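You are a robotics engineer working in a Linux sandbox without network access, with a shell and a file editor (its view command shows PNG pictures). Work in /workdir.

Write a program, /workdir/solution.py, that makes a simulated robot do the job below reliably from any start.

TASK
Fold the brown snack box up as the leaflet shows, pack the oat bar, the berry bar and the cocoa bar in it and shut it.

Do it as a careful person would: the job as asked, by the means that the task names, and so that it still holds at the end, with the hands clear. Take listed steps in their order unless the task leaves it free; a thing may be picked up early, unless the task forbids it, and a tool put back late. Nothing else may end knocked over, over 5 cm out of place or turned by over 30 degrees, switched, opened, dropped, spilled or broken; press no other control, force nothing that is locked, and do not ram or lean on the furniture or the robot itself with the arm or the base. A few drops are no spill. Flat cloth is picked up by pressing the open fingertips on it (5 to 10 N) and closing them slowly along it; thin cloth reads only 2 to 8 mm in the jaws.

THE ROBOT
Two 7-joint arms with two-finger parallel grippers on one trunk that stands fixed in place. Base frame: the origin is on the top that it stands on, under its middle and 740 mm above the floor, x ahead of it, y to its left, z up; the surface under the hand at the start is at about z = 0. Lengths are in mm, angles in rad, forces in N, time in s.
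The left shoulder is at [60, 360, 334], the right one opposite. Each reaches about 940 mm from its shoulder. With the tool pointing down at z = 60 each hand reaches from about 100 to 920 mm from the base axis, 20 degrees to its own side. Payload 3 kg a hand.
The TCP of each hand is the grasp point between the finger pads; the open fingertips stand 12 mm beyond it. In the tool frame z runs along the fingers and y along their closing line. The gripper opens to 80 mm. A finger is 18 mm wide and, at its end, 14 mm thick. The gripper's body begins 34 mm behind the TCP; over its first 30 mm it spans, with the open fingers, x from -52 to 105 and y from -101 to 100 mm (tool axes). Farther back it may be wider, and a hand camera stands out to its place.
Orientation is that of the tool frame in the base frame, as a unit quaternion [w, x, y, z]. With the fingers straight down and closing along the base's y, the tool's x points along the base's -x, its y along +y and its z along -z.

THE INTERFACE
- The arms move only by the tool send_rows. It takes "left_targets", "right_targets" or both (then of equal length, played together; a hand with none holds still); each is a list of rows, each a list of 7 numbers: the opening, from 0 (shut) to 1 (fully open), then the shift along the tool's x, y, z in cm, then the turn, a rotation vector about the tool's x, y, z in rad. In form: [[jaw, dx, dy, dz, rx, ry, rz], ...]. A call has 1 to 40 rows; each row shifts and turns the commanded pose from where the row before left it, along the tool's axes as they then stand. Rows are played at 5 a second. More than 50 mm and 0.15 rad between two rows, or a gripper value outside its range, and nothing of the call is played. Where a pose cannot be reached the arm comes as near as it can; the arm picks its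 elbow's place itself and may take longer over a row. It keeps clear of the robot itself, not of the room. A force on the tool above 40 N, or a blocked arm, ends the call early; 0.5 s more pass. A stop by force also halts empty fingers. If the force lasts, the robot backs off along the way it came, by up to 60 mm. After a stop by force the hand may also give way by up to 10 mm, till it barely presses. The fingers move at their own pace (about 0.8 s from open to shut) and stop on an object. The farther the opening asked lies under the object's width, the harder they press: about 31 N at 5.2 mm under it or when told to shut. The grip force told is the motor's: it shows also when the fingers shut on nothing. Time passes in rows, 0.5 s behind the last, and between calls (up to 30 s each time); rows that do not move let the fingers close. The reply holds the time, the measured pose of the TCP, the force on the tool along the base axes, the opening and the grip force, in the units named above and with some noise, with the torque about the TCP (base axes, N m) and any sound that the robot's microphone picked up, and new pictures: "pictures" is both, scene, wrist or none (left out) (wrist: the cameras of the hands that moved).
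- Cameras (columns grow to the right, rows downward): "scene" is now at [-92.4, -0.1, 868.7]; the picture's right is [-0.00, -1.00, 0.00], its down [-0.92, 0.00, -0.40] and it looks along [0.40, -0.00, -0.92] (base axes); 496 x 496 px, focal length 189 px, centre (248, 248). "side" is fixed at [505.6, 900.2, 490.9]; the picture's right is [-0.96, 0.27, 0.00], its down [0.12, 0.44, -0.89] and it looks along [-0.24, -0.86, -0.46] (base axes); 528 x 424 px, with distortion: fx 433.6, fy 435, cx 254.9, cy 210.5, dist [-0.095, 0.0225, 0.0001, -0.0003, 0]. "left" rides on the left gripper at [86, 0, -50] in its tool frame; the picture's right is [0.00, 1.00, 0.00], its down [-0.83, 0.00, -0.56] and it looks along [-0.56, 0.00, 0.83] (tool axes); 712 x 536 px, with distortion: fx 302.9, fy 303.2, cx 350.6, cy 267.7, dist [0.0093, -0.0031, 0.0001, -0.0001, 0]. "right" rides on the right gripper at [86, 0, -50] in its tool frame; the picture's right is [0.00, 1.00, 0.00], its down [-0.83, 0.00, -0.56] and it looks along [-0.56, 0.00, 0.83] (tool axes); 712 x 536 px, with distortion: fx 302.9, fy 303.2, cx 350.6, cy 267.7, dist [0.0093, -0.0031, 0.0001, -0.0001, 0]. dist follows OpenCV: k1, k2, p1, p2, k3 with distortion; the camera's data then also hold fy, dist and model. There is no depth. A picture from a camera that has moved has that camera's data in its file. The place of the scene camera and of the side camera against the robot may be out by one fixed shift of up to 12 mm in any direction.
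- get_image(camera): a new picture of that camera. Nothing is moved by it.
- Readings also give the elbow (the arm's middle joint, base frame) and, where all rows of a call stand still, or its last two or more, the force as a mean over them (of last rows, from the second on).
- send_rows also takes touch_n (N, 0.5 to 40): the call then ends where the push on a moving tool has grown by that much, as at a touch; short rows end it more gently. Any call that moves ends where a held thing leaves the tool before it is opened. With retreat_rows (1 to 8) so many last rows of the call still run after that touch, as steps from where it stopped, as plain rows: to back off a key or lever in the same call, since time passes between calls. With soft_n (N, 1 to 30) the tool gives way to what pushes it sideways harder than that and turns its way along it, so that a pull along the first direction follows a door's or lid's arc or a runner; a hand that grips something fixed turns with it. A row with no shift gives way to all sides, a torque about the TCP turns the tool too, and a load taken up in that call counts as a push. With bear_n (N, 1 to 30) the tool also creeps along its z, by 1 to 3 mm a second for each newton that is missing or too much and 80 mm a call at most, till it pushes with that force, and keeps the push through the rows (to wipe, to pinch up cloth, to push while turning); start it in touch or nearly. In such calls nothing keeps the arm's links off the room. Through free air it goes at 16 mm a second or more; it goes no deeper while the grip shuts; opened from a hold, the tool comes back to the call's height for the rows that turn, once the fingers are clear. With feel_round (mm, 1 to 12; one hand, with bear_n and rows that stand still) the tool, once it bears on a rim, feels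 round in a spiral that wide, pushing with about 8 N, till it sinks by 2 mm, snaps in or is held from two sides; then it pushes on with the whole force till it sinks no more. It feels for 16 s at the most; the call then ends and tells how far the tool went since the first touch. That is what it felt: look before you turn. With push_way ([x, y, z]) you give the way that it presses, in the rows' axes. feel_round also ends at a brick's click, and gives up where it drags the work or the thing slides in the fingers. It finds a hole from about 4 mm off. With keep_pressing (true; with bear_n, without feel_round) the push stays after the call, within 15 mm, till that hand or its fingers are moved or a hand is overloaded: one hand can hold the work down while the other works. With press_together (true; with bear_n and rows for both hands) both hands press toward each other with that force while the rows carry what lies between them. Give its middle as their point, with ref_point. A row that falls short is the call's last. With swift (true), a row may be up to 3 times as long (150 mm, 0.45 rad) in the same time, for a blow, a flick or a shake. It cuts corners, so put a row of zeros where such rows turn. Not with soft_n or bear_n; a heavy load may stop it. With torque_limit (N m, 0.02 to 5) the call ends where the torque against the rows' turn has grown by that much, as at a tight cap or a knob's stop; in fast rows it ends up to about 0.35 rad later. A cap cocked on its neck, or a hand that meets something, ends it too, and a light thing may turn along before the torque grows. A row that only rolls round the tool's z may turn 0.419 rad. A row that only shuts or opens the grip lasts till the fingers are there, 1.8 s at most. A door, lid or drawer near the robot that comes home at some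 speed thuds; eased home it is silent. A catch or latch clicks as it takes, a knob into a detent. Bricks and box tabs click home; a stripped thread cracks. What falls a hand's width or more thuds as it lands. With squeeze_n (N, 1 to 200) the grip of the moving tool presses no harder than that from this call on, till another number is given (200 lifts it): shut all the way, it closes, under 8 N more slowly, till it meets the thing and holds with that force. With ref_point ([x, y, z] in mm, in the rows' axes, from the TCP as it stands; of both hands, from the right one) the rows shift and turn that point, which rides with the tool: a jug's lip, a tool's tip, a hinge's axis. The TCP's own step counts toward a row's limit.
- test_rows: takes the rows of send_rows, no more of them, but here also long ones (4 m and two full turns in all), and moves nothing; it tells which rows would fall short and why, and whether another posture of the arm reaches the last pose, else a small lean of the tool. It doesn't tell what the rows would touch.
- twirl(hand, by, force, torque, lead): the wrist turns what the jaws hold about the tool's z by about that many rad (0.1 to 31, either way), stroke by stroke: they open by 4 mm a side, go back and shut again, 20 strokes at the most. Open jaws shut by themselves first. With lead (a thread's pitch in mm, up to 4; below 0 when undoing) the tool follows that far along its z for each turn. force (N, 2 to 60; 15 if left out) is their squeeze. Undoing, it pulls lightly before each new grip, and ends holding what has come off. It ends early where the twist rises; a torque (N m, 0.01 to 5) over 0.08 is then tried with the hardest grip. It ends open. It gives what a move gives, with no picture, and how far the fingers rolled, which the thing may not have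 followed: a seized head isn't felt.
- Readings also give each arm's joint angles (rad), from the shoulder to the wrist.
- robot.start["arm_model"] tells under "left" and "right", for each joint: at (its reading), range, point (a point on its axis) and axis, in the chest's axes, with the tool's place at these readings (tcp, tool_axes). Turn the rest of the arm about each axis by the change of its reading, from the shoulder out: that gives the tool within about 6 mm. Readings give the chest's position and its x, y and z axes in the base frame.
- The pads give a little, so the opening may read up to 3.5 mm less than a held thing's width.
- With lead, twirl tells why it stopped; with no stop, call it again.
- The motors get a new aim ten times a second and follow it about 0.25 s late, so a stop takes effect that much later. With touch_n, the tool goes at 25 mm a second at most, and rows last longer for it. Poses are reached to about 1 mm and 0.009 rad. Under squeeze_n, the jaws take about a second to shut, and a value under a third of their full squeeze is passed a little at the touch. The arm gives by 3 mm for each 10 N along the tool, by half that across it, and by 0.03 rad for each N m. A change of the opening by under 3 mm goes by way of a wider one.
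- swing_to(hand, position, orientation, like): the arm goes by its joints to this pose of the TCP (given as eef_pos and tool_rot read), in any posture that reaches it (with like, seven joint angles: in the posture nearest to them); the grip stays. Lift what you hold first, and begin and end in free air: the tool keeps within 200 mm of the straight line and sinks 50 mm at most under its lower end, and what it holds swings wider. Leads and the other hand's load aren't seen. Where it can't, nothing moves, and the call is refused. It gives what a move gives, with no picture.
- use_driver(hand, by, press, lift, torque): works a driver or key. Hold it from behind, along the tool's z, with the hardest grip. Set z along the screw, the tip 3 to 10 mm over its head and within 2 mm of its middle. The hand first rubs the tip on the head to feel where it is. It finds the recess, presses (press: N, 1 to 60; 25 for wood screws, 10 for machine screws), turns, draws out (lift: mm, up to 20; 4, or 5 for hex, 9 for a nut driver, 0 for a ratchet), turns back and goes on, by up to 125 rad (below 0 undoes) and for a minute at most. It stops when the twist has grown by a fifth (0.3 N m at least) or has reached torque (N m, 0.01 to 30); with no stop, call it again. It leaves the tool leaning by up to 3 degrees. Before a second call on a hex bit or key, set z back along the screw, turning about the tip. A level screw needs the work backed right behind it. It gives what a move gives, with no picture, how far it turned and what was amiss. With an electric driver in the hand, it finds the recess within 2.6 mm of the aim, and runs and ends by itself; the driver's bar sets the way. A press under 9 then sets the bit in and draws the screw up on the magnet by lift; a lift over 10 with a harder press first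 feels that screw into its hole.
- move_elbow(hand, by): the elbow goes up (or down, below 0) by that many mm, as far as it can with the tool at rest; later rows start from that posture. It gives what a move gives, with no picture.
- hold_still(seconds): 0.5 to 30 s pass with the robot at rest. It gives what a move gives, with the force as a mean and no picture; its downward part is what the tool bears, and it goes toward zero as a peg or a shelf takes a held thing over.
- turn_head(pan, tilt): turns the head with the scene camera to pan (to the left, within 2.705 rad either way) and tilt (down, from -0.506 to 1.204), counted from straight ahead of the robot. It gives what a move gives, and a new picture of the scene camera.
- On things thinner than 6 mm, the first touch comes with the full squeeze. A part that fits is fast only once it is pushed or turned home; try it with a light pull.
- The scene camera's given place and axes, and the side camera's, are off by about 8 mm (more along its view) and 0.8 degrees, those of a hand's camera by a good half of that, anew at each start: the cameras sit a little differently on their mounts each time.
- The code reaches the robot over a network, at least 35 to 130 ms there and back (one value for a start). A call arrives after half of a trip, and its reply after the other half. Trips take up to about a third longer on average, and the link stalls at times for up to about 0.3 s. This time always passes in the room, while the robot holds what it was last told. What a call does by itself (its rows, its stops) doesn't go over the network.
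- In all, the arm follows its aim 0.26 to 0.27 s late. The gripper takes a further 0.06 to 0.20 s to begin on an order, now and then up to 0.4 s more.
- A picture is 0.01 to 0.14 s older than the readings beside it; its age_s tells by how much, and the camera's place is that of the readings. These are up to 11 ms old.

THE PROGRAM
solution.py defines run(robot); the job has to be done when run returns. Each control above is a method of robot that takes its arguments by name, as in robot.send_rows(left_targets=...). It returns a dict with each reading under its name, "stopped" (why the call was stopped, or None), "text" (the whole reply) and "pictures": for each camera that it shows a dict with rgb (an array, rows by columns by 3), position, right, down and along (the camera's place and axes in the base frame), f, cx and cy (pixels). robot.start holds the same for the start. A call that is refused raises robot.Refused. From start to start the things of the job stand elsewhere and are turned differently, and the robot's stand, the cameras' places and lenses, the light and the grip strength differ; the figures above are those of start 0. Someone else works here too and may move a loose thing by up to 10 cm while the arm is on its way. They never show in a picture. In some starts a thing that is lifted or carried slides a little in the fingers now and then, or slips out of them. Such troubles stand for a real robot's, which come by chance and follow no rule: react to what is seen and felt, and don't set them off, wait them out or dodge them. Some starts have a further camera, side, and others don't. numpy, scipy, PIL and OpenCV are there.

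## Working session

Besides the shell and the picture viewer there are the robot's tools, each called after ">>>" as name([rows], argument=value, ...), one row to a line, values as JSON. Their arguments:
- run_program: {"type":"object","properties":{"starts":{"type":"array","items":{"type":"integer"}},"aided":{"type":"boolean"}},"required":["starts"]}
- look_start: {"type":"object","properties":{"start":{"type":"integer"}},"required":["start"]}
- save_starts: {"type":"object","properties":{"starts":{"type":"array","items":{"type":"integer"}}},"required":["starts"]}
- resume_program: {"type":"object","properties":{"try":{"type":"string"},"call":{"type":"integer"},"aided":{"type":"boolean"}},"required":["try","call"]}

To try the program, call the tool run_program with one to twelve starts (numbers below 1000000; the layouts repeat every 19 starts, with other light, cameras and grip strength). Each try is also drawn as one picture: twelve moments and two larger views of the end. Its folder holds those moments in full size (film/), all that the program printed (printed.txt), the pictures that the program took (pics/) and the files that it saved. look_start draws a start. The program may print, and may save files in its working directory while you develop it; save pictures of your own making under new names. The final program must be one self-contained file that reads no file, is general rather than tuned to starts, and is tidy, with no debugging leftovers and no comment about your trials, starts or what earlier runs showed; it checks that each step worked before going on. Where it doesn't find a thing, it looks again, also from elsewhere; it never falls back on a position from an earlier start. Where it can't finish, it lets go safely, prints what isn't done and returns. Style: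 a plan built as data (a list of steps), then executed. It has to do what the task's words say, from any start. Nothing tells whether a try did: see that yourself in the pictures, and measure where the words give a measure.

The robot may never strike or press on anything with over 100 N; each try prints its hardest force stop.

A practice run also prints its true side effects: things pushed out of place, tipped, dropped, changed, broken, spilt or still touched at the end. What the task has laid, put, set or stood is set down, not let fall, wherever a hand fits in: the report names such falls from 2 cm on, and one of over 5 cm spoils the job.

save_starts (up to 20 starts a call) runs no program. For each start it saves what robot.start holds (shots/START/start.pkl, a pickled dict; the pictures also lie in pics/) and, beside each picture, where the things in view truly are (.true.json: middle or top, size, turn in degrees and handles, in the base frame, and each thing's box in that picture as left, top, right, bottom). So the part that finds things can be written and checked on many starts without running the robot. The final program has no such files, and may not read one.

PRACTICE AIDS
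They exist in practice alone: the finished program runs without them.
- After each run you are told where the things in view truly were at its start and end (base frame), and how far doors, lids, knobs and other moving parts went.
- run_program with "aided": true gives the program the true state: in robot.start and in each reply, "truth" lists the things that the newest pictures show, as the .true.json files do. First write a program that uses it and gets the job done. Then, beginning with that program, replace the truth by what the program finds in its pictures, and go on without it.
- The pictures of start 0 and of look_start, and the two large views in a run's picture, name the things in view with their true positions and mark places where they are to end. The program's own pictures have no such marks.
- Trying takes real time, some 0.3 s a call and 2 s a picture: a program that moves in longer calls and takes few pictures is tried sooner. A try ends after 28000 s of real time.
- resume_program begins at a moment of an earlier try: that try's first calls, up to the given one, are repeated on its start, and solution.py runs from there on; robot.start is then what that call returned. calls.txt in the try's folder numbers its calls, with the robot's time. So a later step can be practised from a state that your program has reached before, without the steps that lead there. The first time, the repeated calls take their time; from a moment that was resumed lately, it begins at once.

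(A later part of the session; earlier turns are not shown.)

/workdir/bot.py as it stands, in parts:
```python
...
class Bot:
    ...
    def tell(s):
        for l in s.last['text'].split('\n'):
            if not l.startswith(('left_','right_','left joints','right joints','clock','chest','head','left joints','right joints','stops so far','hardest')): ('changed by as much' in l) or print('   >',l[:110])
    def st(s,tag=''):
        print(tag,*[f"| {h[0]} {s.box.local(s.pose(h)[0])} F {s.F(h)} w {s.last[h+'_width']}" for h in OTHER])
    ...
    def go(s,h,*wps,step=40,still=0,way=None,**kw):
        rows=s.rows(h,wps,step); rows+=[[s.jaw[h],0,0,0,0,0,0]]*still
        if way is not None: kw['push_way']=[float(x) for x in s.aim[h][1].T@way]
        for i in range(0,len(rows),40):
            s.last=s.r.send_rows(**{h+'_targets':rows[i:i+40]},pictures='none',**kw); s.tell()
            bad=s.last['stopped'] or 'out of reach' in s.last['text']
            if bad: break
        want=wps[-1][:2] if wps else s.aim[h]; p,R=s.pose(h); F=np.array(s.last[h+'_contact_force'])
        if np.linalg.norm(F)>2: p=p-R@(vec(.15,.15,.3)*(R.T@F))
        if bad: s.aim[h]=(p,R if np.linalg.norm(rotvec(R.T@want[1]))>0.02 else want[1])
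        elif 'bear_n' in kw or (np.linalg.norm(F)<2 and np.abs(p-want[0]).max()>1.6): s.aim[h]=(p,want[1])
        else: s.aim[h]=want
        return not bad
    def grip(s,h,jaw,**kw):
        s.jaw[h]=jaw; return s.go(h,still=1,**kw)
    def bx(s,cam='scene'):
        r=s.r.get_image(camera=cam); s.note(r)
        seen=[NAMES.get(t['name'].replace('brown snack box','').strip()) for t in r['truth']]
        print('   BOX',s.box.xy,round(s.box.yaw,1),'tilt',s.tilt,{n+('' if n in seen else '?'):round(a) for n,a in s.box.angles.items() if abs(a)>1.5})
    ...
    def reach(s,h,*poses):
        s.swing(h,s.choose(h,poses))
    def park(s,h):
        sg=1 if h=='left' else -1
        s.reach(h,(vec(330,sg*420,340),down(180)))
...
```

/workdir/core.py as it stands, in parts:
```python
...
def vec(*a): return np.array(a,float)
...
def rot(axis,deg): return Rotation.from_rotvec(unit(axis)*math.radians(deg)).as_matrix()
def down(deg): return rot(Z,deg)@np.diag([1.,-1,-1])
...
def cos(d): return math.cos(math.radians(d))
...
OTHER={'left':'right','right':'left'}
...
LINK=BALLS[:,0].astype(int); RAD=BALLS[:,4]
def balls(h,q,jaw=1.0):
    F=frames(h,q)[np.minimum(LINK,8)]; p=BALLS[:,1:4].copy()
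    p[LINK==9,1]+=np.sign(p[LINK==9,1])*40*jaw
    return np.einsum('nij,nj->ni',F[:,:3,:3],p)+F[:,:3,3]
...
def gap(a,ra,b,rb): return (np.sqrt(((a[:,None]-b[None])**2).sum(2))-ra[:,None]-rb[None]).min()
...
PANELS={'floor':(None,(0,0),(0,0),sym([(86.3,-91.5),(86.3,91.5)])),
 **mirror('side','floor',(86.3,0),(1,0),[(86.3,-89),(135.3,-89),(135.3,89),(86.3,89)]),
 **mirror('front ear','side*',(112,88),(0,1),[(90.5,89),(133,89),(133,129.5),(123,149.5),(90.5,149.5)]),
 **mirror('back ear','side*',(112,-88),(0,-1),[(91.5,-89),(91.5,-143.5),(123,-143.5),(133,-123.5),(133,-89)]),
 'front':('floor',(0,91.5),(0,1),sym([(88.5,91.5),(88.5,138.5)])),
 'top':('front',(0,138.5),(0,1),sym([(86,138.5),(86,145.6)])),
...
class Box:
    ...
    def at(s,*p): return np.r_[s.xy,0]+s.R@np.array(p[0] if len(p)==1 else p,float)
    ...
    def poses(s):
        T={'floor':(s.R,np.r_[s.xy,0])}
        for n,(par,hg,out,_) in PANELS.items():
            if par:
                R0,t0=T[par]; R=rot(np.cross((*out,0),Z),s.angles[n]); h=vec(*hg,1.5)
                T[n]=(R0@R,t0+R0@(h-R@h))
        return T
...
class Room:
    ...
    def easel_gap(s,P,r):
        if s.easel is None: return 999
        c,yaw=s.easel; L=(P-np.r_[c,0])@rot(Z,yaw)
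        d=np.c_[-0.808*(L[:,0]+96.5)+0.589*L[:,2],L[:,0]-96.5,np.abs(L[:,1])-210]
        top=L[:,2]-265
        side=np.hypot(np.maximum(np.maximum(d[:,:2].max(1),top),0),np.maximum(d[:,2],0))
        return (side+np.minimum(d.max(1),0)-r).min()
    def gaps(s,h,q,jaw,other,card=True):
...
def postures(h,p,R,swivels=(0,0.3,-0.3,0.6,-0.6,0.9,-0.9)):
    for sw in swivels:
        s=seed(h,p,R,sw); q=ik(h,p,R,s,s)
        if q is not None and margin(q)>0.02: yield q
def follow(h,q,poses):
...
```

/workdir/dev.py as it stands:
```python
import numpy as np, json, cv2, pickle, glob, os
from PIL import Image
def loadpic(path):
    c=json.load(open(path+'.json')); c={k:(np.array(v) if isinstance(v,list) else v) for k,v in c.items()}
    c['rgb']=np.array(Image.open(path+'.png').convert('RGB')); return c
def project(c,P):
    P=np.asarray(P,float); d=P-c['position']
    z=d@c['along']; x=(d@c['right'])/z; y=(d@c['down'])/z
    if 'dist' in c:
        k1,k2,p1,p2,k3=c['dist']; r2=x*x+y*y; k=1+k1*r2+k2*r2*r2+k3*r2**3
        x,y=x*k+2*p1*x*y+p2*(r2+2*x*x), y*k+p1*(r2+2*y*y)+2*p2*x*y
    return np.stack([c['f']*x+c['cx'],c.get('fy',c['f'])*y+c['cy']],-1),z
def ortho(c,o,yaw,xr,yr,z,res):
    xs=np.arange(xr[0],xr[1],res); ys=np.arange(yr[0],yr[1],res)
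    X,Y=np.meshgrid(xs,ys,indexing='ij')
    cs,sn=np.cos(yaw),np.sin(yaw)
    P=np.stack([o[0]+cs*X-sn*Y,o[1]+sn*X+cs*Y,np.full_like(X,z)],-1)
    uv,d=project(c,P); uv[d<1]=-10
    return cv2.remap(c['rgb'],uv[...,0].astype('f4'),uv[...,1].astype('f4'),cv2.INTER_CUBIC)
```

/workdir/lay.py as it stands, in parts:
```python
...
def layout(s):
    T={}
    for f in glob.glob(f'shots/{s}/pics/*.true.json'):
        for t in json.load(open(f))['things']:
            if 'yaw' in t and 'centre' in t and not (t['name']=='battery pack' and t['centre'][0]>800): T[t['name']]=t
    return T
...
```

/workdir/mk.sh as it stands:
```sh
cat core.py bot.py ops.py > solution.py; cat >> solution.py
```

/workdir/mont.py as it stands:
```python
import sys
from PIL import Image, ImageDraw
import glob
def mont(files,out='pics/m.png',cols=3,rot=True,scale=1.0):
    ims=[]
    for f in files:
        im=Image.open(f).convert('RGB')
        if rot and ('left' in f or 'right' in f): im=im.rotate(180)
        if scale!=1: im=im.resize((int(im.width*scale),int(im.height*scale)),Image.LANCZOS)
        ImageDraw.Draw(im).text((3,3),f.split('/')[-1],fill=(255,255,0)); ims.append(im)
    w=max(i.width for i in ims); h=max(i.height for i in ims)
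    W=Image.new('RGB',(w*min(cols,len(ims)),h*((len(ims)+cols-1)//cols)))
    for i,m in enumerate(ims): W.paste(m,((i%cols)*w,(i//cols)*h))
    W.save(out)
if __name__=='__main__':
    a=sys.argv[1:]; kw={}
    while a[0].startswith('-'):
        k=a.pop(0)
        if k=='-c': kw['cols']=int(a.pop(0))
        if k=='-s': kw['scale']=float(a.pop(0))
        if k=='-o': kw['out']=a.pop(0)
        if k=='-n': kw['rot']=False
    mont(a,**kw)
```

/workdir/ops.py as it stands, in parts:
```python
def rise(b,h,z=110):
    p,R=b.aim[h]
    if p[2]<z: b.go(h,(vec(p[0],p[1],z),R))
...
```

View /workdir/pics/lay.png

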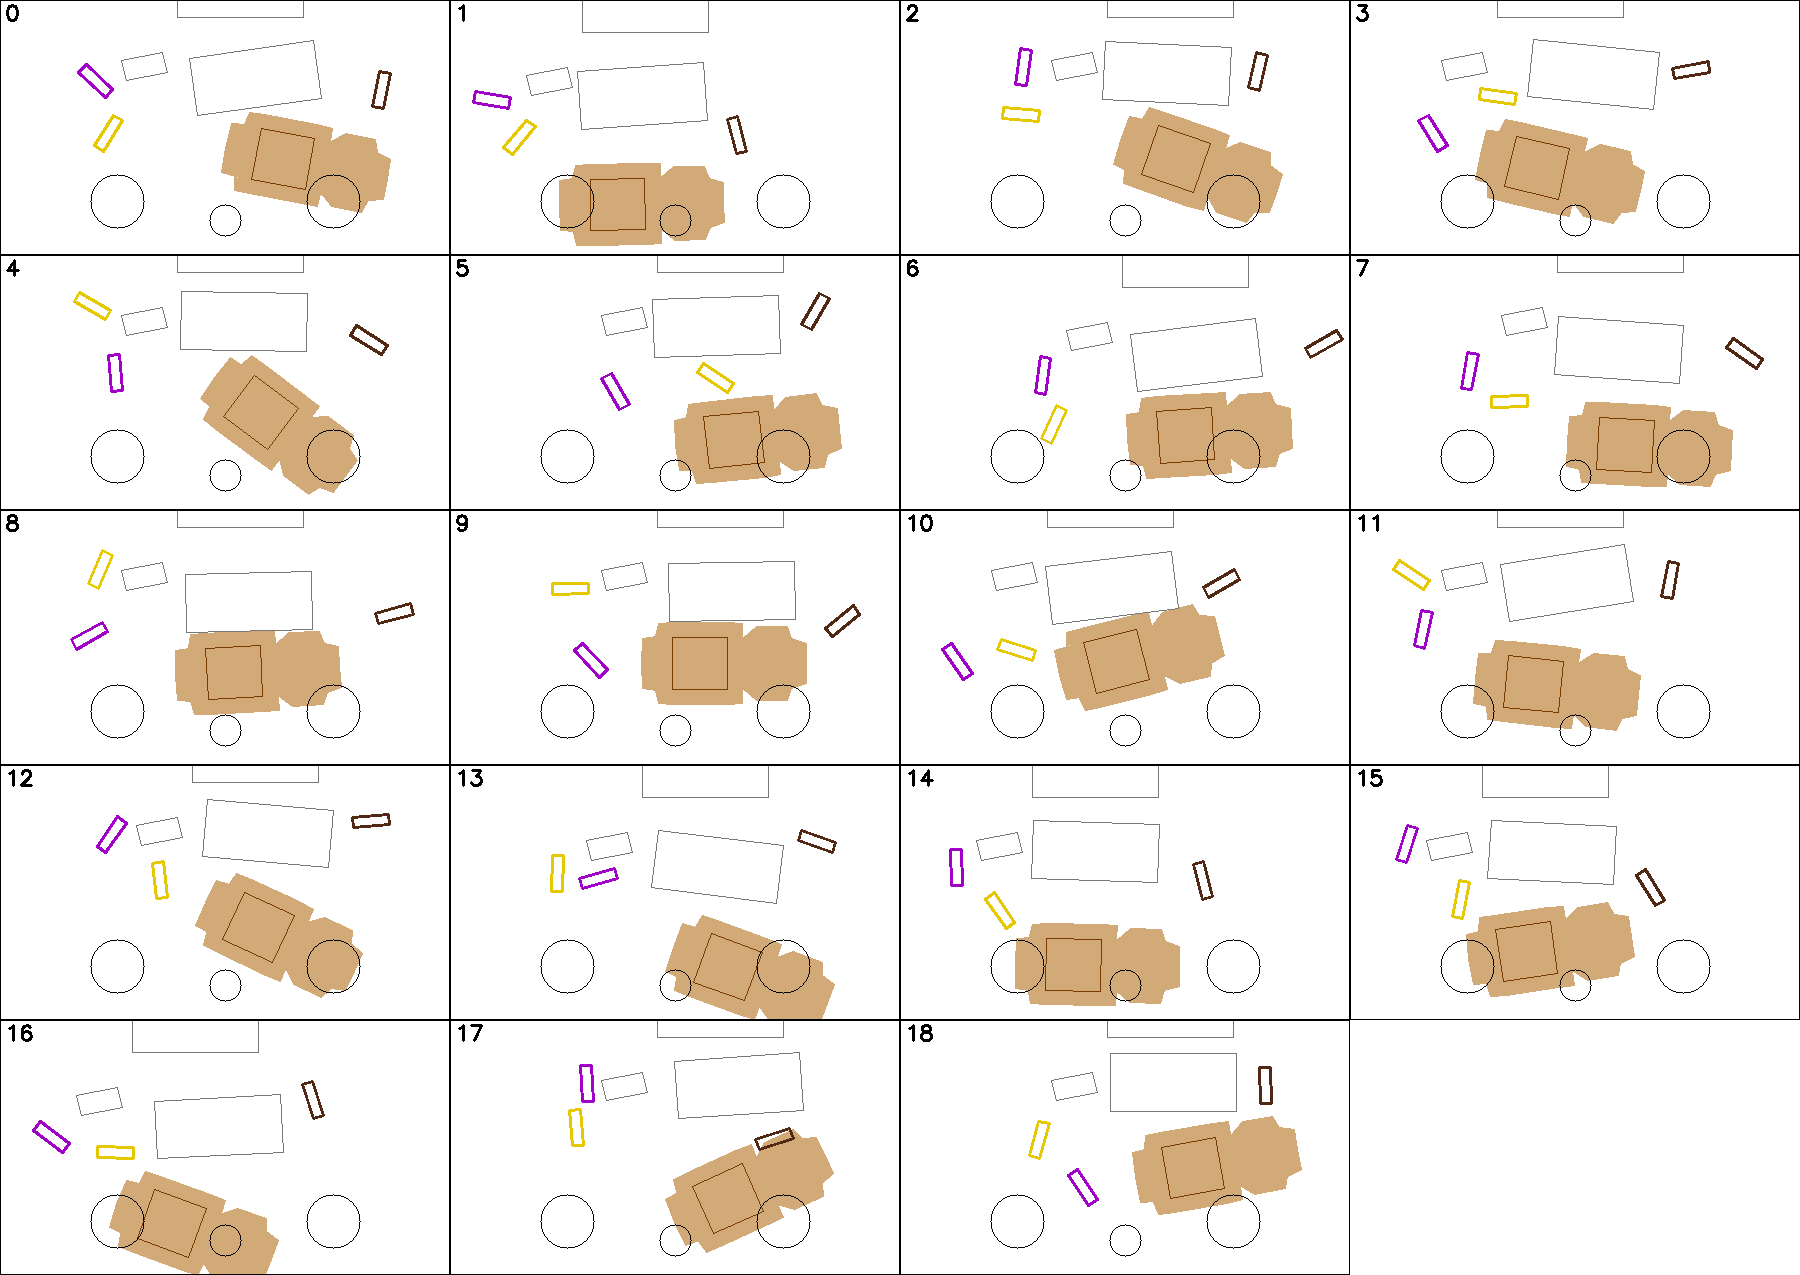

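```bash
cd /workdir && cat > stn.py <<'E'
from core import *
import itertools,sys
room=Room(); room.easel=(np.array([518.,0]),0)
room.easel_gap0=room.easel_gap
room.easel_gap=lambda P,r: room.easel_gap0(P*[1,0,1],r)
SW=(0,0.35,-0.35,0.7,-0.7)
def options(h,poses,jaw):
    out=[]
    for q in postures(h,*poses[0],swivels=SW):
        qs=follow(h,q,poses)
        if qs is None: continue
        qs=qs[::2]+qs[-1:]
        g={}
        for x in qs:
            for k,v in room.gaps(h,x,jaw,None,False).items(): g[k]=min(g.get(k,999),v)
        g.pop('table'); out.append((g,[balls(h,x,jaw) for x in qs],q))
    return out
def pair(A,B,cap=45):
    best=(-999,None)
    for ga,Pa,qa in A:
        for gb,Pb,qb in B:
            s=min(min(ga.values()),min(gb.values()),cap)
            if s<=best[0]: continue
            arm=LINK<8
            o=min(gap(P[arm],RAD[arm],Pb[-1],RAD) for P in Pa); o=min(o,min(gap(P,RAD,Pb[-1][arm],RAD[arm]) for P in Pa))
            hnd=min(gap(P[~arm],RAD[~arm],Pb[-1][~arm],RAD[~arm]) for P in Pa)
            s=min(s,o,hnd+15)
            if s>best[0]: best=(s,{**{'w'+k:round(v) for k,v in ga.items() if v<cap},**{'h'+k:round(v) for k,v in gb.items() if v<cap},'arms':round(o),'hands':round(hnd)})
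    return best
def W(box,poses): return [(box.at(p),box.R@R) for p,R in poses]
def lifter(az,t,H,L,flip=0,tilt=4,top=136):
    n=rot(Z,az)@X; s=rot(Z,az)@Y
    R=rot(Z,az)@rot(Y,-1.5)@rot(X,tilt)@down(180 if flip else 0); face=vec(8.7 if flip else -8.7,0,12.2)
    return [(n*d+s*t+Z*z-R@face,R) for d,z in ((H+L+6,70),(H+L+6,1),(H+(L-8)*cos(top),30))]
def holder(az,d,t,turn=180):
    n=rot(Z,az)@X; s=rot(Z,az)@Y
    return [(n*d+s*t+Z*z,down(az+turn)) for z in (70,15)]
def extent(box):
    P=np.vstack([(np.c_[np.array(PANELS[n][3]),np.zeros(len(PANELS[n][3]))]@R.T+t) for n,(R,t) in box.poses().items()])
    return P
E
cat > s1.py <<'E'
from stn import *
import time
res=[]
t0=time.time()
for yaw in (0,-20,-45,-70,-90,20,45):
  b0=Box((0,0),yaw,{'side+':81}); xw=412-extent(b0)[:,0].max(); res=[]
  for yw in (-120,-60,0,60,120):
    box=Box((xw,yw),yaw)
    for h in OTHER:
      H={th:options(OTHER[h],W(box,holder(180,-48,th)),1) for th in (-35,0,35)}
      for t in (-65,0,65):
        A=options(h,W(box,lifter(180,t,86.3,49)),0)
        for th in H:
            if abs(th-t)<=40:
                s,g=pair(A,H[th]); res.append((round(s),yaw,round(xw),yw,h,t,th,g))
  for r in sorted(res,key=lambda r:-r[0])[:3]: print(r)
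  print(time.time()-t0,flush=True)
E
timeout 560 python3 s1.py
```

```text
(19, 0, 289, 120, 'right', 0, -35, {'wmast': 31, 'heasel': 22, 'hjoint': 32, 'arms': 19, 'hands': 11})
(15, 0, 289, 60, 'right', 0, -35, {'wmast': 15, 'heasel': 22, 'arms': 18, 'hands': 11})
(10, 0, 289, 120, 'right', 65, 35, {'wmast': 10, 'heasel': 22, 'arms': 15, 'hands': 8})
5.970111846923828
(14, -20, 269, -60, 'left', -65, -35, {'wmast': 33, 'wjoint': 14, 'heasel': 35, 'arms': 25, 'hands': 13})
(12, -20, 269, 0, 'left', 0, 35, {'wmast': 12, 'wjoint': 12, 'arms': 17, 'hands': 17})
(10, -20, 269, -120, 'left', 65, 35, {'wmast': 40, 'hjoint': 10, 'arms': 11, 'hands': 8})
11.742099523544312
(15, -45, 218, -120, 'left', -65, -35, {'wmast': 15, 'wjoint': 29, 'hjoint': 15, 'arms': 27, 'hands': 13})
(2, -45, 218, 120, 'right', 65, 35, {'wmast': 2, 'wjoint': 10, 'hjoint': 31, 'arms': 2, 'hands': 8})
(1, -45, 218, -120, 'left', 0, -35, {'wmast': 1, 'hjoint': 14, 'arms': 21, 'hands': 11})
15.736808776855469
(11, -70, 203, -60, 'left', -65, -35, {'wjoint': 11, 'hjoint': 22, 'arms': 27, 'hands': 13})
(7, -70, 203, -60, 'left', 0, -35, {'wmast': 11, 'wjoint': 7, 'hjoint': 22, 'arms': 21, 'hands': 11})
(5, -70, 203, -60, 'left', 0, 0, {'wmast': 11, 'wjoint': 5, 'hjoint': 5, 'arms': 20, 'hands': 1})
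19.377118349075317
(17, -90, 219, 0, 'left', -65, -35, {'wjoint': 17, 'hjoint': 45, 'arms': 27, 'hands': 13})
(16, -90, 219, -60, 'left', -65, -35, {'wjoint': 42, 'hjoint': 16, 'arms': 27, 'hands': 13})
(16, -90, 219, -60, 'left', 0, -35, {'wjoint': 19, 'hjoint': 16, 'arms': 21, 'hands': 11})
23.63002371788025
(-13, 20, 197, -120, 'left', 0, 0, {'wmast': 25, 'wjoint': 30, 'hjoint': 14, 'arms': -13, 'hands': 1})
(-26, 20, 197, -60, 'left', 0, 0, {'wmast': -26, 'arms': -21, 'hands': 1})
(-26, 20, 197, -60, 'left', 0, 35, {'wmast': -26, 'hjoint': 31, 'arms': -19, 'hands': 16})
28.28878951072693
(-43, 45, 115, 60, 'right', 0, 35, {'wmast': -43, 'wjoint': 22, 'hjoint': 12, 'arms': 29, 'hands': 17})
(-50, 45, 115, 60, 'left', -65, -35, {'wmast': -50, 'wjoint': -48, 'hmast': 10, 'arms': -45, 'hands': 13})
(-51, 45, 115, 0, 'right', -65, -35, {'wmast': -51, 'wjoint': 21, 'hmast': 16, 'hjoint': 9, 'arms': 27, 'hands': 13})
32.36324381828308
```

```bash
cd /workdir && cat > s1.py <<'E'
from stn import *
import time
room.easel=None
t0=time.time()
for xw,yaw in ((300,0),(320,0),(340,0),(360,0),(300,-30),(300,30),(260,-90),(300,-90)):
  res=[]
  for yw in (-180,-120,-60,0,60,120):
    box=Box((xw,yw),yaw); r2=[]
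    for h in OTHER:
      H={th:options(OTHER[h],W(box,holder(180,-60,th)),1) for th in (-35,0,35)}
      for t in (-65,0,65):
        A=options(h,W(box,lifter(180,t,86.3,49)),0)
        for th in H:
            if abs(th-t)<=40:
                s,g=pair(A,H[th]); r2.append((round(s),yaw,round(xw),yw,h,t,th,g))
    print(max(r2,key=lambda r:r[0]))
  print(time.time()-t0,flush=True)
E
timeout 560 python3 s1.py; python3 - <<'E'
from lay import layout
for s in range(19):
    T=layout(s); print(s,T['battery pack']['centre'],T['battery pack']['yaw'],T['battery pack']['size'],T['leaflet']['size'],T['charging chart']['centre'])
E
```

```text
(-11, 0, 300, -180, 'left', 0, 35, {'hjoint': 25, 'arms': -11, 'hands': 26})
(2, 0, 300, -120, 'right', -65, -35, {'wmast': 2, 'wjoint': 23, 'arms': 2, 'hands': 23})
(6, 0, 300, -60, 'right', 0, -35, {'wmast': 6, 'wjoint': 20, 'arms': 12, 'hands': 21})
(11, 0, 300, 0, 'right', 65, 35, {'wmast': 11, 'wjoint': 17, 'arms': 19, 'hands': 18})
(17, 0, 300, 60, 'right', 0, -35, {'wmast': 17, 'arms': 25, 'hands': 21})
(24, 0, 300, 120, 'right', 0, -35, {'wmast': 40, 'hjoint': 44, 'arms': 24, 'hands': 21})
6.542830228805542
(-18, 0, 320, -180, 'left', -65, -35, {'arms': -18, 'hands': 23})
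(-1, 0, 320, -120, 'right', -65, -35, {'wmast': 12, 'wjoint': 26, 'arms': -1, 'hands': 23})
(16, 0, 320, -60, 'right', 0, -35, {'wmast': 16, 'wjoint': 24, 'arms': 19, 'hands': 21})
(20, 0, 320, 0, 'right', 65, 35, {'wmast': 20, 'wjoint': 21, 'arms': 24, 'hands': 18})
(22, 0, 320, 60, 'right', 0, -35, {'wmast': 25, 'arms': 22, 'hands': 21})
(20, 0, 320, 120, 'right', 0, -35, {'arms': 20, 'hands': 21})
13.572810411453247
(-20, 0, 340, -180, 'left', -65, -35, {'arms': -20, 'hands': 23})
(-5, 0, 340, -120, 'right', -65, -35, {'wmast': 27, 'wjoint': 31, 'arms': -5, 'hands': 23})
(24, 0, 340, -60, 'right', 0, -35, {'wmast': 30, 'wjoint': 28, 'arms': 24, 'hands': 21})
(22, 0, 340, 0, 'right', 65, 35, {'wmast': 33, 'wjoint': 25, 'arms': 22, 'hands': 18})
(20, 0, 340, 60, 'right', 0, -35, {'wmast': 37, 'arms': 20, 'hands': 21})
(18, 0, 340, 120, 'right', 65, 35, {'wmast': 33, 'arms': 18, 'hands': 18})
20.736780881881714
(-5, 0, 360, -180, 'right', -65, -35, {'wjoint': 6, 'arms': -5, 'hands': 23})
(-8, 0, 360, -120, 'right', -65, -35, {'wmast': 43, 'wjoint': 36, 'arms': -8, 'hands': 23})
(22, 0, 360, -60, 'right', 0, -35, {'wjoint': 33, 'arms': 22, 'hands': 21})
(20, 0, 360, 0, 'right', 0, -35, {'wmast': 34, 'arms': 20, 'hands': 21})
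(18, 0, 360, 60, 'right', 0, -35, {'arms': 18, 'hands': 21})
(16, 0, 360, 120, 'right', 65, 35, {'arms': 16, 'hands': 18})
27.867440223693848
(27, -30, 300, -180, 'left', -65, -35, {'wmast': 41, 'hjoint': 41, 'arms': 27, 'hands': 23})
(30, -30, 300, -120, 'left', -65, -35, {'arms': 30, 'hands': 23})
(31, -30, 300, -60, 'left', 0, 35, {'wmast': 31, 'wjoint': 40, 'hjoint': 45, 'arms': 39, 'hands': 26})
(10, -30, 300, 0, 'left', 65, 35, {'wmast': 18, 'wjoint': 32, 'arms': 10, 'hands': 18})
(-4, -30, 300, 60, 'right', 65, 35, {'wmast': 9, 'arms': -4, 'hands': 18})
(-6, -30, 300, 120, 'right', 65, 35, {'wmast': 39, 'arms': -6, 'hands': 18})
34.20160460472107
(-48, 30, 300, -180, 'left', -65, -35, {'hjoint': 45, 'arms': -48, 'hands': 23})
(-48, 30, 300, -120, 'left', -65, -35, {'wmast': 24, 'arms': -48, 'hands': 23})
(1, 30, 300, -60, 'right', -65, -35, {'wmast': 1, 'wjoint': 6, 'arms': 17, 'hands': 23})
(15, 30, 300, 0, 'right', 0, -35, {'wmast': 26, 'wjoint': 15, 'arms': 32, 'hands': 21})
(24, 30, 300, 60, 'right', 65, 35, {'wjoint': 24, 'arms': 27, 'hands': 18})
(32, 30, 300, 120, 'right', 65, 35, {'wmast': 37, 'arms': 32, 'hands': 18})
40.1248733997345
(-999, -90, 260, -180, 'left', -65, -35, None)
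(-65, -90, 260, -120, 'right', 65, 35, {'wmast': 29, 'wjoint': 17, 'arms': -65, 'hands': 18})
(27, -90, 260, -60, 'left', -65, -35, {'hjoint': 27, 'arms': 37, 'hands': 23})
(35, -90, 260, 0, 'left', -65, -35, {'wjoint': 35, 'arms': 37, 'hands': 23})
(15, -90, 260, 60, 'left', -65, -35, {'wjoint': 15, 'arms': 37, 'hands': 23})
(-52, -90, 260, 120, 'right', 65, 35, {'wjoint': -18, 'hjoint': 31, 'arms': -52, 'hands': 18})
43.66319489479065
(4, -90, 300, -180, 'left', -65, -35, {'hjoint': 4, 'arms': 37, 'hands': 23})
(23, -90, 300, -120, 'left', -65, -35, {'hjoint': 23, 'arms': 37, 'hands': 23})
(37, -90, 300, -60, 'left', -65, -35, {'arms': 37, 'hands': 23})
(37, -90, 300, 0, 'left', -65, -35, {'arms': 37, 'hands': 23})
(36, -90, 300, 60, 'left', -65, -35, {'wjoint': 36, 'arms': 37, 'hands': 23})
(23, -90, 300, 120, 'left', -65, -35, {'wjoint': 23, 'arms': 28, 'hands': 23})
47.09713411331177
0 [500.0, 270.0, 13.0] -168.0 [68.0, 140.0, 26.0] [420.0, 193.0, 265.0] [761.0, -50.0, 133.0]
1 [450.0, 420.0, 13.0] -168.0 [68.0, 140.0, 26.0] [420.0, 193.0, 265.0] [711.0, 100.0, 133.0]
2 [500.0, 170.0, 13.0] -168.0 [68.0, 140.0, 26.0] [420.0, 193.0, 265.0] [761.0, -150.0, 133.0]
3 [500.0, 370.0, 13.0] -168.0 [68.0, 140.0, 26.0] [420.0, 193.0, 265.0] [761.0, 50.0, 133.0]
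4 [500.0, 270.0, 13.0] -168.0 [68.0, 140.0, 26.0] [420.0, 193.0, 265.0] [761.0, -50.0, 133.0]
5 [500.0, 170.0, 13.0] -168.0 [68.0, 140.0, 26.0] [420.0, 193.0, 265.0] [761.0, -150.0, 133.0]
6 [450.0, 120.0, 13.0] -168.0 [68.0, 140.0, 26.0] [420.0, 193.0, 265.0] [711.0, -200.0, 133.0]
7 [500.0, 170.0, 13.0] -168.0 [68.0, 140.0, 26.0] [420.0, 193.0, 265.0] [761.0, -150.0, 133.0]
8 [500.0, 270.0, 13.0] -168.0 [68.0, 140.0, 26.0] [420.0, 193.0, 265.0] [761.0, -50.0, 133.0]
9 [500.0, 170.0, 13.0] -168.0 [68.0, 140.0, 26.0] [420.0, 193.0, 265.0] [761.0, -150.0, 133.0]
10 [500.0, 370.0, 13.0] -168.0 [68.0, 140.0, 26.0] [420.0, 193.0, 265.0] [761.0, 50.0, 133.0]
11 [500.0, 370.0, 13.0] -168.0 [68.0, 140.0, 26.0] [420.0, 193.0, 265.0] [761.0, 50.0, 133.0]
12 [500.0, 220.0, 13.0] -168.0 [68.0, 140.0, 26.0] [420.0, 193.0, 265.0] [761.0, -100.0, 133.0]
13 [450.0, 220.0, 13.0] -168.0 [68.0, 140.0, 26.0] [420.0, 193.0, 265.0] [711.0, -100.0, 133.0]
14 [450.0, 420.0, 13.0] -168.0 [68.0, 140.0, 26.0] [420.0, 193.0, 265.0] [711.0, 100.0, 133.0]
15 [450.0, 420.0, 13.0] -168.0 [68.0, 140.0, 26.0] [420.0, 193.0, 265.0] [711.0, 100.0, 133.0]
16 [450.0, 420.0, 13.0] -168.0 [68.0, 140.0, 26.0] [420.0, 193.0, 265.0] [711.0, 100.0, 133.0]
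17 [500.0, 170.0, 13.0] -168.0 [68.0, 140.0, 26.0] [420.0, 193.0, 265.0] [761.0, -150.0, 133.0]
18 [500.0, 170.0, 13.0] -168.0 [68.0, 140.0, 26.0] [420.0, 193.0, 265.0] [761.0, -150.0, 133.0]
```

```bash
cd /workdir && cat > s1.py <<'E'
from stn import *
import time
t0=time.time()
def search(tag,xw,yaw,yws,az,H,L,ts,ths,hd,hands=OTHER,n=2):
  res=[]
  for yw in yws:
    box=Box((xw,yw),yaw)
    for h in hands:
      Hh={th:options(OTHER[h],W(box,holder(az,hd,th)),1) for th in ths}
      for t in ts:
        A=options(h,W(box,lifter(az,t,H,L)),0)
        for th in Hh:
            if abs(th-t)<=40:
                s,g=pair(A,Hh[th]); res.append((round(s),tag,yaw,round(xw),yw,h,t,th,g))
  for r in sorted(res,key=lambda r:-r[0])[:n]: print(r,flush=True)
for yaw in (-38,-25,-12,0,12,25):
  b0=Box((0,0),yaw); xw=min(408-extent(b0)[:,0].max(),215)
  search('A',xw,yaw,(-90,-45,0,45,90),0,86.3,49,(-65,-30,0,30,65),(-35,0,35),-55,n=3)
search('B',205,-90,(-45,-30,-15,0),180,86.3,49,(-65,-40),(-35,-60),-55,['left'])
search('front',285,0,(-120,-80,-40,0),90,91.5,101,(0,),(-30,0,30),-55,['left'])
search('flap',285,0,(160,200,240),-90,312,41,(0,40),(0,30),185,['right'])
E
timeout 560 python3 s1.py
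```

```text
(28, 'A', -38, 215, 0, 'right', -30, 0, {'wjoint': 28, 'hmast': 30, 'hjoint': 31, 'arms': 32, 'hands': 19})
(27, 'A', -38, 215, -45, 'right', 0, 35, {'weasel': 44, 'wjoint': 27, 'arms': 34, 'hands': 22})
(27, 'A', -38, 215, 0, 'right', 30, 0, {'weasel': 29, 'hmast': 30, 'hjoint': 31, 'arms': 27, 'hands': 14})
(26, 'A', -25, 215, 45, 'right', -65, -35, {'weasel': 43, 'wjoint': 42, 'hmast': 26, 'hjoint': 27, 'arms': 31, 'hands': 19})
(23, 'A', -25, 215, 45, 'right', -30, -35, {'weasel': 31, 'hmast': 26, 'hjoint': 27, 'arms': 26, 'hands': 8})
(21, 'A', -25, 215, -45, 'right', 0, 35, {'weasel': 21, 'wjoint': 38, 'hmast': 22, 'arms': 34, 'hands': 22})
(11, 'A', -12, 215, -90, 'right', -30, 0, {'weasel': 11, 'wjoint': 18, 'hmast': 16, 'arms': 11, 'hands': 19})
(11, 'A', -12, 215, 45, 'right', -30, 0, {'weasel': 11, 'hmast': 29, 'hjoint': 16, 'arms': 32, 'hands': 19})
(11, 'A', -12, 215, 90, 'left', -30, -35, {'weasel': 11, 'hmast': 13, 'arms': 14, 'hands': 8})
(1, 'A', 0, 215, -90, 'left', 0, 35, {'weasel': 1, 'hmast': 10, 'hjoint': 17, 'arms': 14, 'hands': 22})
(1, 'A', 0, 215, -90, 'left', 30, 35, {'weasel': 1, 'hmast': 10, 'hjoint': 17, 'arms': 19, 'hands': 9})
(1, 'A', 0, 215, -90, 'left', 65, 35, {'weasel': 1, 'hmast': 10, 'hjoint': 17, 'arms': 27, 'hands': 14})
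(15, 'A', 12, 215, 90, 'left', 65, 35, {'weasel': 15, 'wjoint': 22, 'hmast': 25, 'arms': 27, 'hands': 14})
(10, 'A', 12, 215, -45, 'left', 30, 0, {'weasel': 10, 'hmast': 29, 'hjoint': 16, 'arms': 12, 'hands': 14})
(10, 'A', 12, 215, 90, 'left', 30, 0, {'weasel': 10, 'wjoint': 34, 'hmast': 16, 'arms': 27, 'hands': 14})
(10, 'A', 25, 174, 0, 'left', -65, -35, {'weasel': 29, 'hmast': 10, 'hjoint': 13, 'arms': 21, 'hands': 19})
(10, 'A', 25, 174, 0, 'left', -30, -35, {'weasel': 40, 'hmast': 10, 'hjoint': 13, 'arms': 26, 'hands': 8})
(10, 'A', 25, 174, 0, 'left', 0, -35, {'hmast': 10, 'hjoint': 13, 'arms': 28, 'hands': 16})
(24, 'B', -90, 205, -45, 'left', -65, -60, {'wjoint': 29, 'hjoint': 24, 'arms': 26, 'hands': 9})
(23, 'B', -90, 205, -30, 'left', -65, -35, {'wjoint': 23, 'hjoint': 23, 'arms': 32, 'hands': 19})
(5, 'front', 0, 285, -40, 'left', 0, 30, {'wjoint': 11, 'hjoint': 23, 'arms': 5, 'hands': -2})
(-4, 'front', 0, 285, -120, 'left', 0, -30, {'wjoint': 45, 'heasel': 40, 'hjoint': 13, 'arms': -4, 'hands': -10})
(21, 'flap', 0, 285, 240, 'right', 40, 0, {'weasel': 38, 'wjoint': 33, 'arms': 21, 'hands': 13})
(17, 'flap', 0, 285, 200, 'right', 40, 0, {'weasel': 38, 'wjoint': 17, 'arms': 21, 'hands': 13})
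```

```bash
cd /workdir && cat >> ops.py <<'E'
def leaf_grip(c,yaw,side,t=0,back=0):
    d=vec(0.589,0,0.808); n=vec(-0.808,0,0.589); R=rot(Z,yaw)@np.c_[side*Y,np.cross(-d,side*Y),-d]
    return np.r_[c,0]+rot(Z,yaw)@(vec(96.5,t,265)+d*(back-18)),R
def slide_leaflet(b,h,c1,yaw1):
    c,yaw=b.room.easel; side=1 if h=='left' else -1
    if b.jaw[h]!=0.6: b.grip(h,0.6)
    up,at,to,off=leaf_grip(c,yaw,side,back=70),leaf_grip(c,yaw,side),leaf_grip(c1,yaw1,side),leaf_grip(c1,yaw1,side,back=70)
    b.reach(h,up); b.bx(h); b.go(h,at,step=15); b.grip(h,0); b.st('gripped'); b.bx(h)
    b.go(h,to,step=8); b.st('moved'); b.grip(h,0.6); b.go(h,off,step=15); b.bx(h); b.bx(); print(b.things['leaflet'])
def twist(b,h,u,v,az,goal,n=10,lean=-3):
    R=rot(X,lean)@down(az)
    if b.jaw[h]!=1: b.grip(h,1)
    b.reach(h,b.P(u,v,85,R),b.P(u,v,16,R),(goal.at(u,v,16),goal.R@R)); b.go(h,b.P(u,v,19,R)); b.go(h,still=10,bear_n=n); b.st('pressed')
    z=b.aim[h][0][2]; N=int(max(abs(goal.yaw-b.box.yaw)/3,np.linalg.norm(goal.xy-b.box.xy)/6))+1
    path=[Box(b.box.xy+(goal.xy-b.box.xy)*k/N,b.box.yaw+(goal.yaw-b.box.yaw)*k/N) for k in range(1,N+1)]
    b.go(h,*[(g.at(u,v,z),g.R@R) for g in path],bear_n=n,way=-Z); b.st('turned'); rise(b,h,90); b.bx(h)
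E
sh mk.sh <<'E'
def run(robot):
    b=Bot(robot); b.bx()
    b.park('left')
    slide_leaflet(b,'right',np.array([518.,-79]),0)
    twist(b,'right',0,0,0,Box((205,0),-30))
    twist(b,'right',0,0,0,Box((205,0),-60),n=5)
    twist(b,'right',0,0,0,Box((205,0),-90),n=20)
    b.park('right'); b.bx()
E
```

```text
(no output)
```

>>> run_program(starts=[8], aided=true)

```text
start 8: the program ran to its end; ended at 59 s after 36 calls; force stops 1, the hardest at 40 N; side effects: none; picture: runs/039_start8/film.png
truly, at the start (base frame, mm): brown snack box middle [180.0, -29.0, 2.0], turned -177.0 degrees; oat bar middle [523.0, 417.0, 10.0], turned -24.0 degrees; brown snack box inside top [180.0, -30.0, 3.0], turned -177.0 degrees; berry bar middle [302.0, 453.0, 10.0], turned 119.0 degrees; cocoa bar middle [376.0, -563.0, 10.0], turned -75.0 degrees; battery pack middle [500.0, 270.0, 13.0], turned -168.0 degrees; leaflet middle [415.0, -79.0, 133.0], turned -89.0 degrees; charging chart middle [761.0, -50.0, 133.0], turned 90.0 degrees; brown snack box left back ear middle [297.0, -137.0, 2.0], turned to 0.0 degrees (shut 90.0, open 0.0); brown snack box left lid wing middle [294.0, -251.0, 2.0], turned to 0.0 degrees (shut 90.0, open 0.0); brown snack box left side middle [290.0, -22.0, 2.0], turned to 0.0 degrees (shut 90.0, open 0.0); brown snack box left front ear middle [283.0, 95.0, 2.0], turned to -0.0 degrees (shut 90.0, open 0.0)
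truly, at the end (base frame, mm): brown snack box middle [235.0, -27.0, 2.0], turned 173.0 degrees; oat bar middle [523.0, 417.0, 10.0], turned -24.0 degrees; brown snack box inside top [235.0, -29.0, 3.0], turned 173.0 degrees; berry bar middle [302.0, 453.0, 10.0], turned 119.0 degrees; cocoa bar middle [376.0, -563.0, 10.0], turned -75.0 degrees; brown snack box lid flap middle [193.0, -355.0, 2.0], turned to 0.0 degrees (shut 90.0, open 0.0); brown snack box left lid wing middle [306.0, -266.0, 2.0], turned to 0.1 degrees (shut 90.0, open 0.0); battery pack middle [500.0, 270.0, 13.0], turned -168.0 degrees; brown snack box lid middle [207.0, -250.0, 2.0], turned to -0.0 degrees (shut 90.0, open 0.0); brown snack box left back ear middle [330.0, -155.0, 2.0], turned to 0.1 degrees (shut 90.0, open 0.0); leaflet middle [456.0, -92.0, 133.0], turned -97.0 degrees; brown snack box right lid wing middle [107.0, -241.0, 2.0], turned to 0.1 degrees (shut 90.0, open 0.0); brown snack box inner wall middle [257.0, 140.0, 2.0], turned to -0.0 degrees (shut 90.0, open 0.0)
truly, parts that move: brown snack box left back ear turns from 90 (shut) to 0 (open) degrees: 0 at the start, 0 to 0.1 on the way, 0.1 at the end; brown snack box left lid wing turns from 90 (shut) to 0 (open) degrees: 0 at the start, 0 to 0.1 on the way, 0.1 at the end; brown snack box left side turns from 90 (shut) to 0 (open) degrees: 0 at the start, 0 to 0.4 on the way, 0.4 at the end; brown snack box left front ear turns from 90 (shut) to 0 (open) degrees: -0 at the start, -0 to -0 on the way, 0 at the end; brown snack box back wall turns from 90 (shut) to 0 (open) degrees: -0 at the start, -0 to -0 on the way, 0 at the end; brown snack box lid turns from 90 (shut) to 0 (open) degrees: 0 at the start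, 0 to 0 on the way, -0 at the end; brown snack box front wall turns from 90 (shut) to 0 (open) degrees: -0 at the start, -0 to -0 on the way, 0 at the end; brown snack box right side turns from 90 (shut) to 0 (open) degrees: 0 at the start, 0 to 0.2 on the way, 0.2 at the end
   BOX [180. -29.] 3.0 tilt 0 {}
   posture left {}
   posture right {}
   BOX [180. -29.] 3.0 tilt 0 {}
gripped | l [173.3 440.5 339.6] F [0.3 1.1 0.3] w 80.1 | r [317.9 -64.5 249.8] F [ 1.   0.4 -0.1] w 0.0
   BOX [180.3 -28.5] 3.3 tilt 0 {}
moved | l [175.6 439.  339.7] F [-0.2  0.1 -0.2] w 80.1 | r [421.6 -75.7 251.2] F [-2.7 -0.6  2.9] w 0.0
   BOX [180. -29.] 3.0 tilt 0 {}
   BOX [180. -29.] 3.0 tilt 0 {}
{'name': 'leaflet', 'centre': [414.0, -79.0, 133.0], 'size': [420.0, 193.0, 265.0], 'yaw': -89.0, 'tilt': 0, 'foot_top_z': [0.0, 265.0]}
   posture right {}
   swing off [-0.06, -0.0, 0.06, 0.0, 0.02, -0.0, -0.01]
   swing off [-0.07, 0.0, 0.07, -0.0, -0.01, -0.0, 0.01]
pressed | l [173.3 440.5 339.6] F [-0.1 -0.7 -0.4] w 80.1 | r [ 0.3 -0.5 16.4] F [-1.8 -3.5 10.7] w 79.1
turned | l [173.3 440.5 339.6] F [-0.2  0.   0.3] w 80.1 | r [25.6 27.9 16.8] F [-5.6  0.1 10. ] w 79.1
   BOX [210.8 -11.4] -3.1 tilt 0 {}
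   posture right {}
pressed | l [ 95.8 437.2 339.6] F [ 0.9 -0.5  0.2] w 80.1 | r [ 0.5  0.8 17.3] F [-0.1 -0.7  4.4] w 79.8
turned | l [ 95.8 437.2 339.6] F [-0.6 -0.5 -0.4] w 80.1 | r [-6.1 11.3 17.5] F [-0.9  1.3  3. ] w 79.8
   BOX [224.3 -17. ] -5.4 tilt 0 {}
   posture right {}
pressed | l [ 63.8 445.  339.7] F [ 0.8 -0.1 -0.3] w 80.1 | r [ 0.8  1.2 16.1] F [-3.3 -6.4 20.1] w 78.9
   > stopped in row 24 (right hand): the force on the tool passed its limit at 40 N (the readings are from after th
turned | l [ 63.8 445.  339.6] F [ 0.1  0.3 -0.7] w 80.1 | r [-16.2  16.1  15.8] F [ 0.5 -1.1 -0.1] w 79.4
   BOX [235.4 -27. ] -7.3 tilt 0 {}
   posture right {}
   BOX [235.3 -26.8] -7.4 tilt 0 {}
```

```bash
cd /workdir && ls runs/039_start8/pics | grep png | tr '\n' ' '; cat runs/039_start8/calls.txt | head -16; f=$(ls runs/039_start8/pics/*_right.png | head -4); python3 mont.py -c 2 -s 0.9 $f
```

```text
000_left.png 000_right.png 000_scene.png 000_side.png 001_scene.png 006_right.png 009_right.png 014_right.png 015_scene.png 026_right.png 034_right.png 042_right.png 044_scene.png 1 0.1 s get_image
2 2.4 s swing_to
3 3.6 s send_rows
4 6.6 s swing_to
5 6.7 s get_image
6 8.3 s send_rows
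7 9.4 s send_rows
8 9.5 s get_image
9 12.7 s send_rows
10 14.3 s send_rows
11 15.9 s send_rows
12 15.9 s get_image
13 16.0 s get_image
14 17.2 s send_rows
15 19.5 s swing_to
16 23.7 s swing_to
```

View /workdir/pics/m.png

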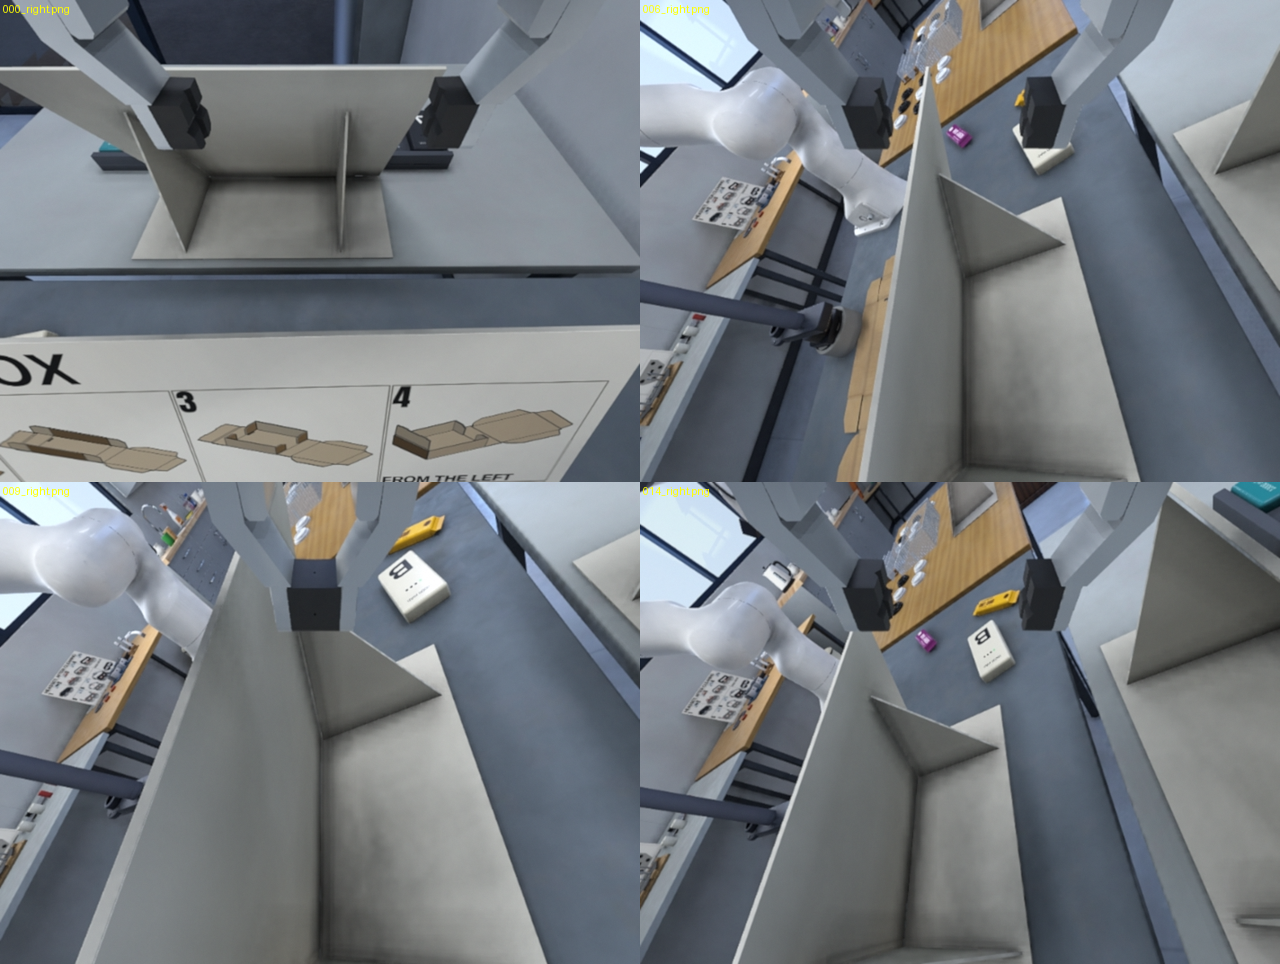

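```bash
cd /workdir && cat > tri.py <<'E'
from dev import *
def ray(c,px):
    x=(px[0]-c['cx'])/c['f']; y=(px[1]-c['cy'])/c.get('fy',c['f']); d=c['right']*x+c['down']*y+c['along']; return c['position'],d/np.linalg.norm(d)
def tri(rs):
    A=sum(np.eye(3)-np.outer(d,d) for o,d in rs); b=sum((np.eye(3)-np.outer(d,d))@o for o,d in rs); return np.linalg.solve(A,b)
def onz(r,z): return r[0]+r[1]*(z-r[0][2])/r[1][2]
def unm(x,y,col,row,s=0.9): return (711-(x-640*col)/s,535-(y-482*row)/s)
E
python3 - <<'E'
from tri import *
np.set_printoptions(suppress=True,precision=1)
a,b,c,d=[loadpic(f'runs/039_start8/pics/{n}_right') for n in ('000','006','009','014')]
print('strut top',tri([ray(b,unm(941,175,1,0)),ray(d,unm(871,697,1,1))]))
print('base corner',onz(ray(b,unm(1062,198,1,0)),3),onz(ray(d,unm(1001,705,1,1)),3),onz(ray(c,unm(435,645,0,1)),3))
print('strut foot back',onz(ray(b,unm(1063,245,1,0)),3),'front',onz(ray(b,unm(968,277,1,0)),3),onz(ray(d,unm(920,775,1,1)),3))
r=ray(b,unm(927,68,1,0)); print('top corner',r[0]+r[1]*(131-r[0][1])/r[1][1], onz(r,265))
print('top edge',onz(ray(b,unm(868,450,1,0)),265),onz(ray(d,unm(745,930,1,1)),265),onz(ray(d,unm(845,650,1,1)),265),onz(ray(a,unm(300,333,0,0)),265))
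E
```

```text
strut top [443.3  36.7 213.3]
base corner [505.1 129.9   3. ] [503.5 130.5   3. ] [502.5 131.6   3. ]
strut foot back [491.2  48.2   3. ] front [325.5  43.9   3. ] [318.9  46.1   3. ]
top corner [462.  131.  265.3] [461.6 132.  265. ]
top edge [ 467.7 -171.4  265. ] [ 461.6 -174.6  265. ] [460.1  57.7 265. ] [ 471.7 -135.9  265. ]
```

```bash
cd /workdir && python3 - <<'E'
import re
s=open('core.py').read()
s=s.replace("d=np.c_[-0.808*(L[:,0]+96.5)+0.589*L[:,2],L[:,0]-96.5,np.abs(L[:,1])-210]","d=np.c_[-0.879*(L[:,0]+96.5)+0.477*L[:,2],0.986*(L[:,0]-96.5)+0.166*L[:,2],np.abs(L[:,1])-210]")
open('core.py','w').write(s)
s=open('ops.py').read()
s=s.replace("d=vec(0.589,0,0.808); n=vec(-0.808,0,0.589); R","d=vec(0.477,0,0.879); R").replace("vec(96.5,t,265)","vec(49,t,264)")
s=s[:s.index('def twist')]
s+='''def both(b,wl,wr,still=0,**kw):
    rows={h:b.rows(h,w,1000)+[[b.jaw[h],0,0,0,0,0,0]]*still for h,w in (('left',wl),('right',wr))}
    n=max(map(len,rows.values()))
    for h in rows: rows[h]+=[[b.jaw[h],0,0,0,0,0,0]]*(n-len(rows[h]))
    b.last=b.r.send_rows(left_targets=rows['left'],right_targets=rows['right'],pictures='none',**kw); b.tell()
    for h,w in (('left',wl),('right',wr)):
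        if w: b.aim[h]=w[-1][:2]
def turn_flat(b,goal,n=9,r=90):
    box=b.box; dyaw=goal.yaw-box.yaw; loc={}
    for h,sg in (('left',1),('right',-1)):
        az=sg*90-dyaw/2-box.yaw
        loc[h]=(rot(Z,az)@vec(r,0,0),rot(Z,az)@rot(Y,10)@rot(X,3)@down(0))
        if b.jaw[h]: b.grip(h,0)
        (u,v,_),R=loc[h]
        b.reach(h,b.P(u,v,85,R),b.P(u,v,16,R),(goal.at(u,v,16),goal.R@R))
    for h in loc:
        (u,v,_),R=loc[h]; b.go(h,b.P(u,v,20,R)); b.go(h,still=10,bear_n=n,way=-Z)
    b.st('pressed'); N=int(max(abs(dyaw)/3,np.linalg.norm(goal.xy-box.xy)/6))+1
    path=[Box(box.xy+(goal.xy-box.xy)*k/N,box.yaw+dyaw*k/N) for k in range(1,N+1)]
    both(b,*[[(g.at(*loc[h][0][:2],b.aim[h][0][2]),g.R@loc[h][1]) for g in path] for h in loc])
    b.st('turned')
    both(b,*[[(b.aim[h][0]+Z*k*35,b.aim[h][1]) for k in (1,2)] for h in loc]); b.bx('left'); b.bx('right')
'''
open('ops.py','w').write(s)
s=open('bot.py').read()
s=s.replace("if 'bear_n'","if 'bear_n'")
open('bot.py','w').write(s)
E
sh mk.sh <<'E'
def run(robot):
    b=Bot(robot); b.bx()
    b.park('left')
    slide_leaflet(b,'right',np.array([512.,-79]),0)
    turn_flat(b,Box((200,0),-43))
    turn_flat(b,Box((200,0),-90))
    b.bx()
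E
```

```text
(no output)
```

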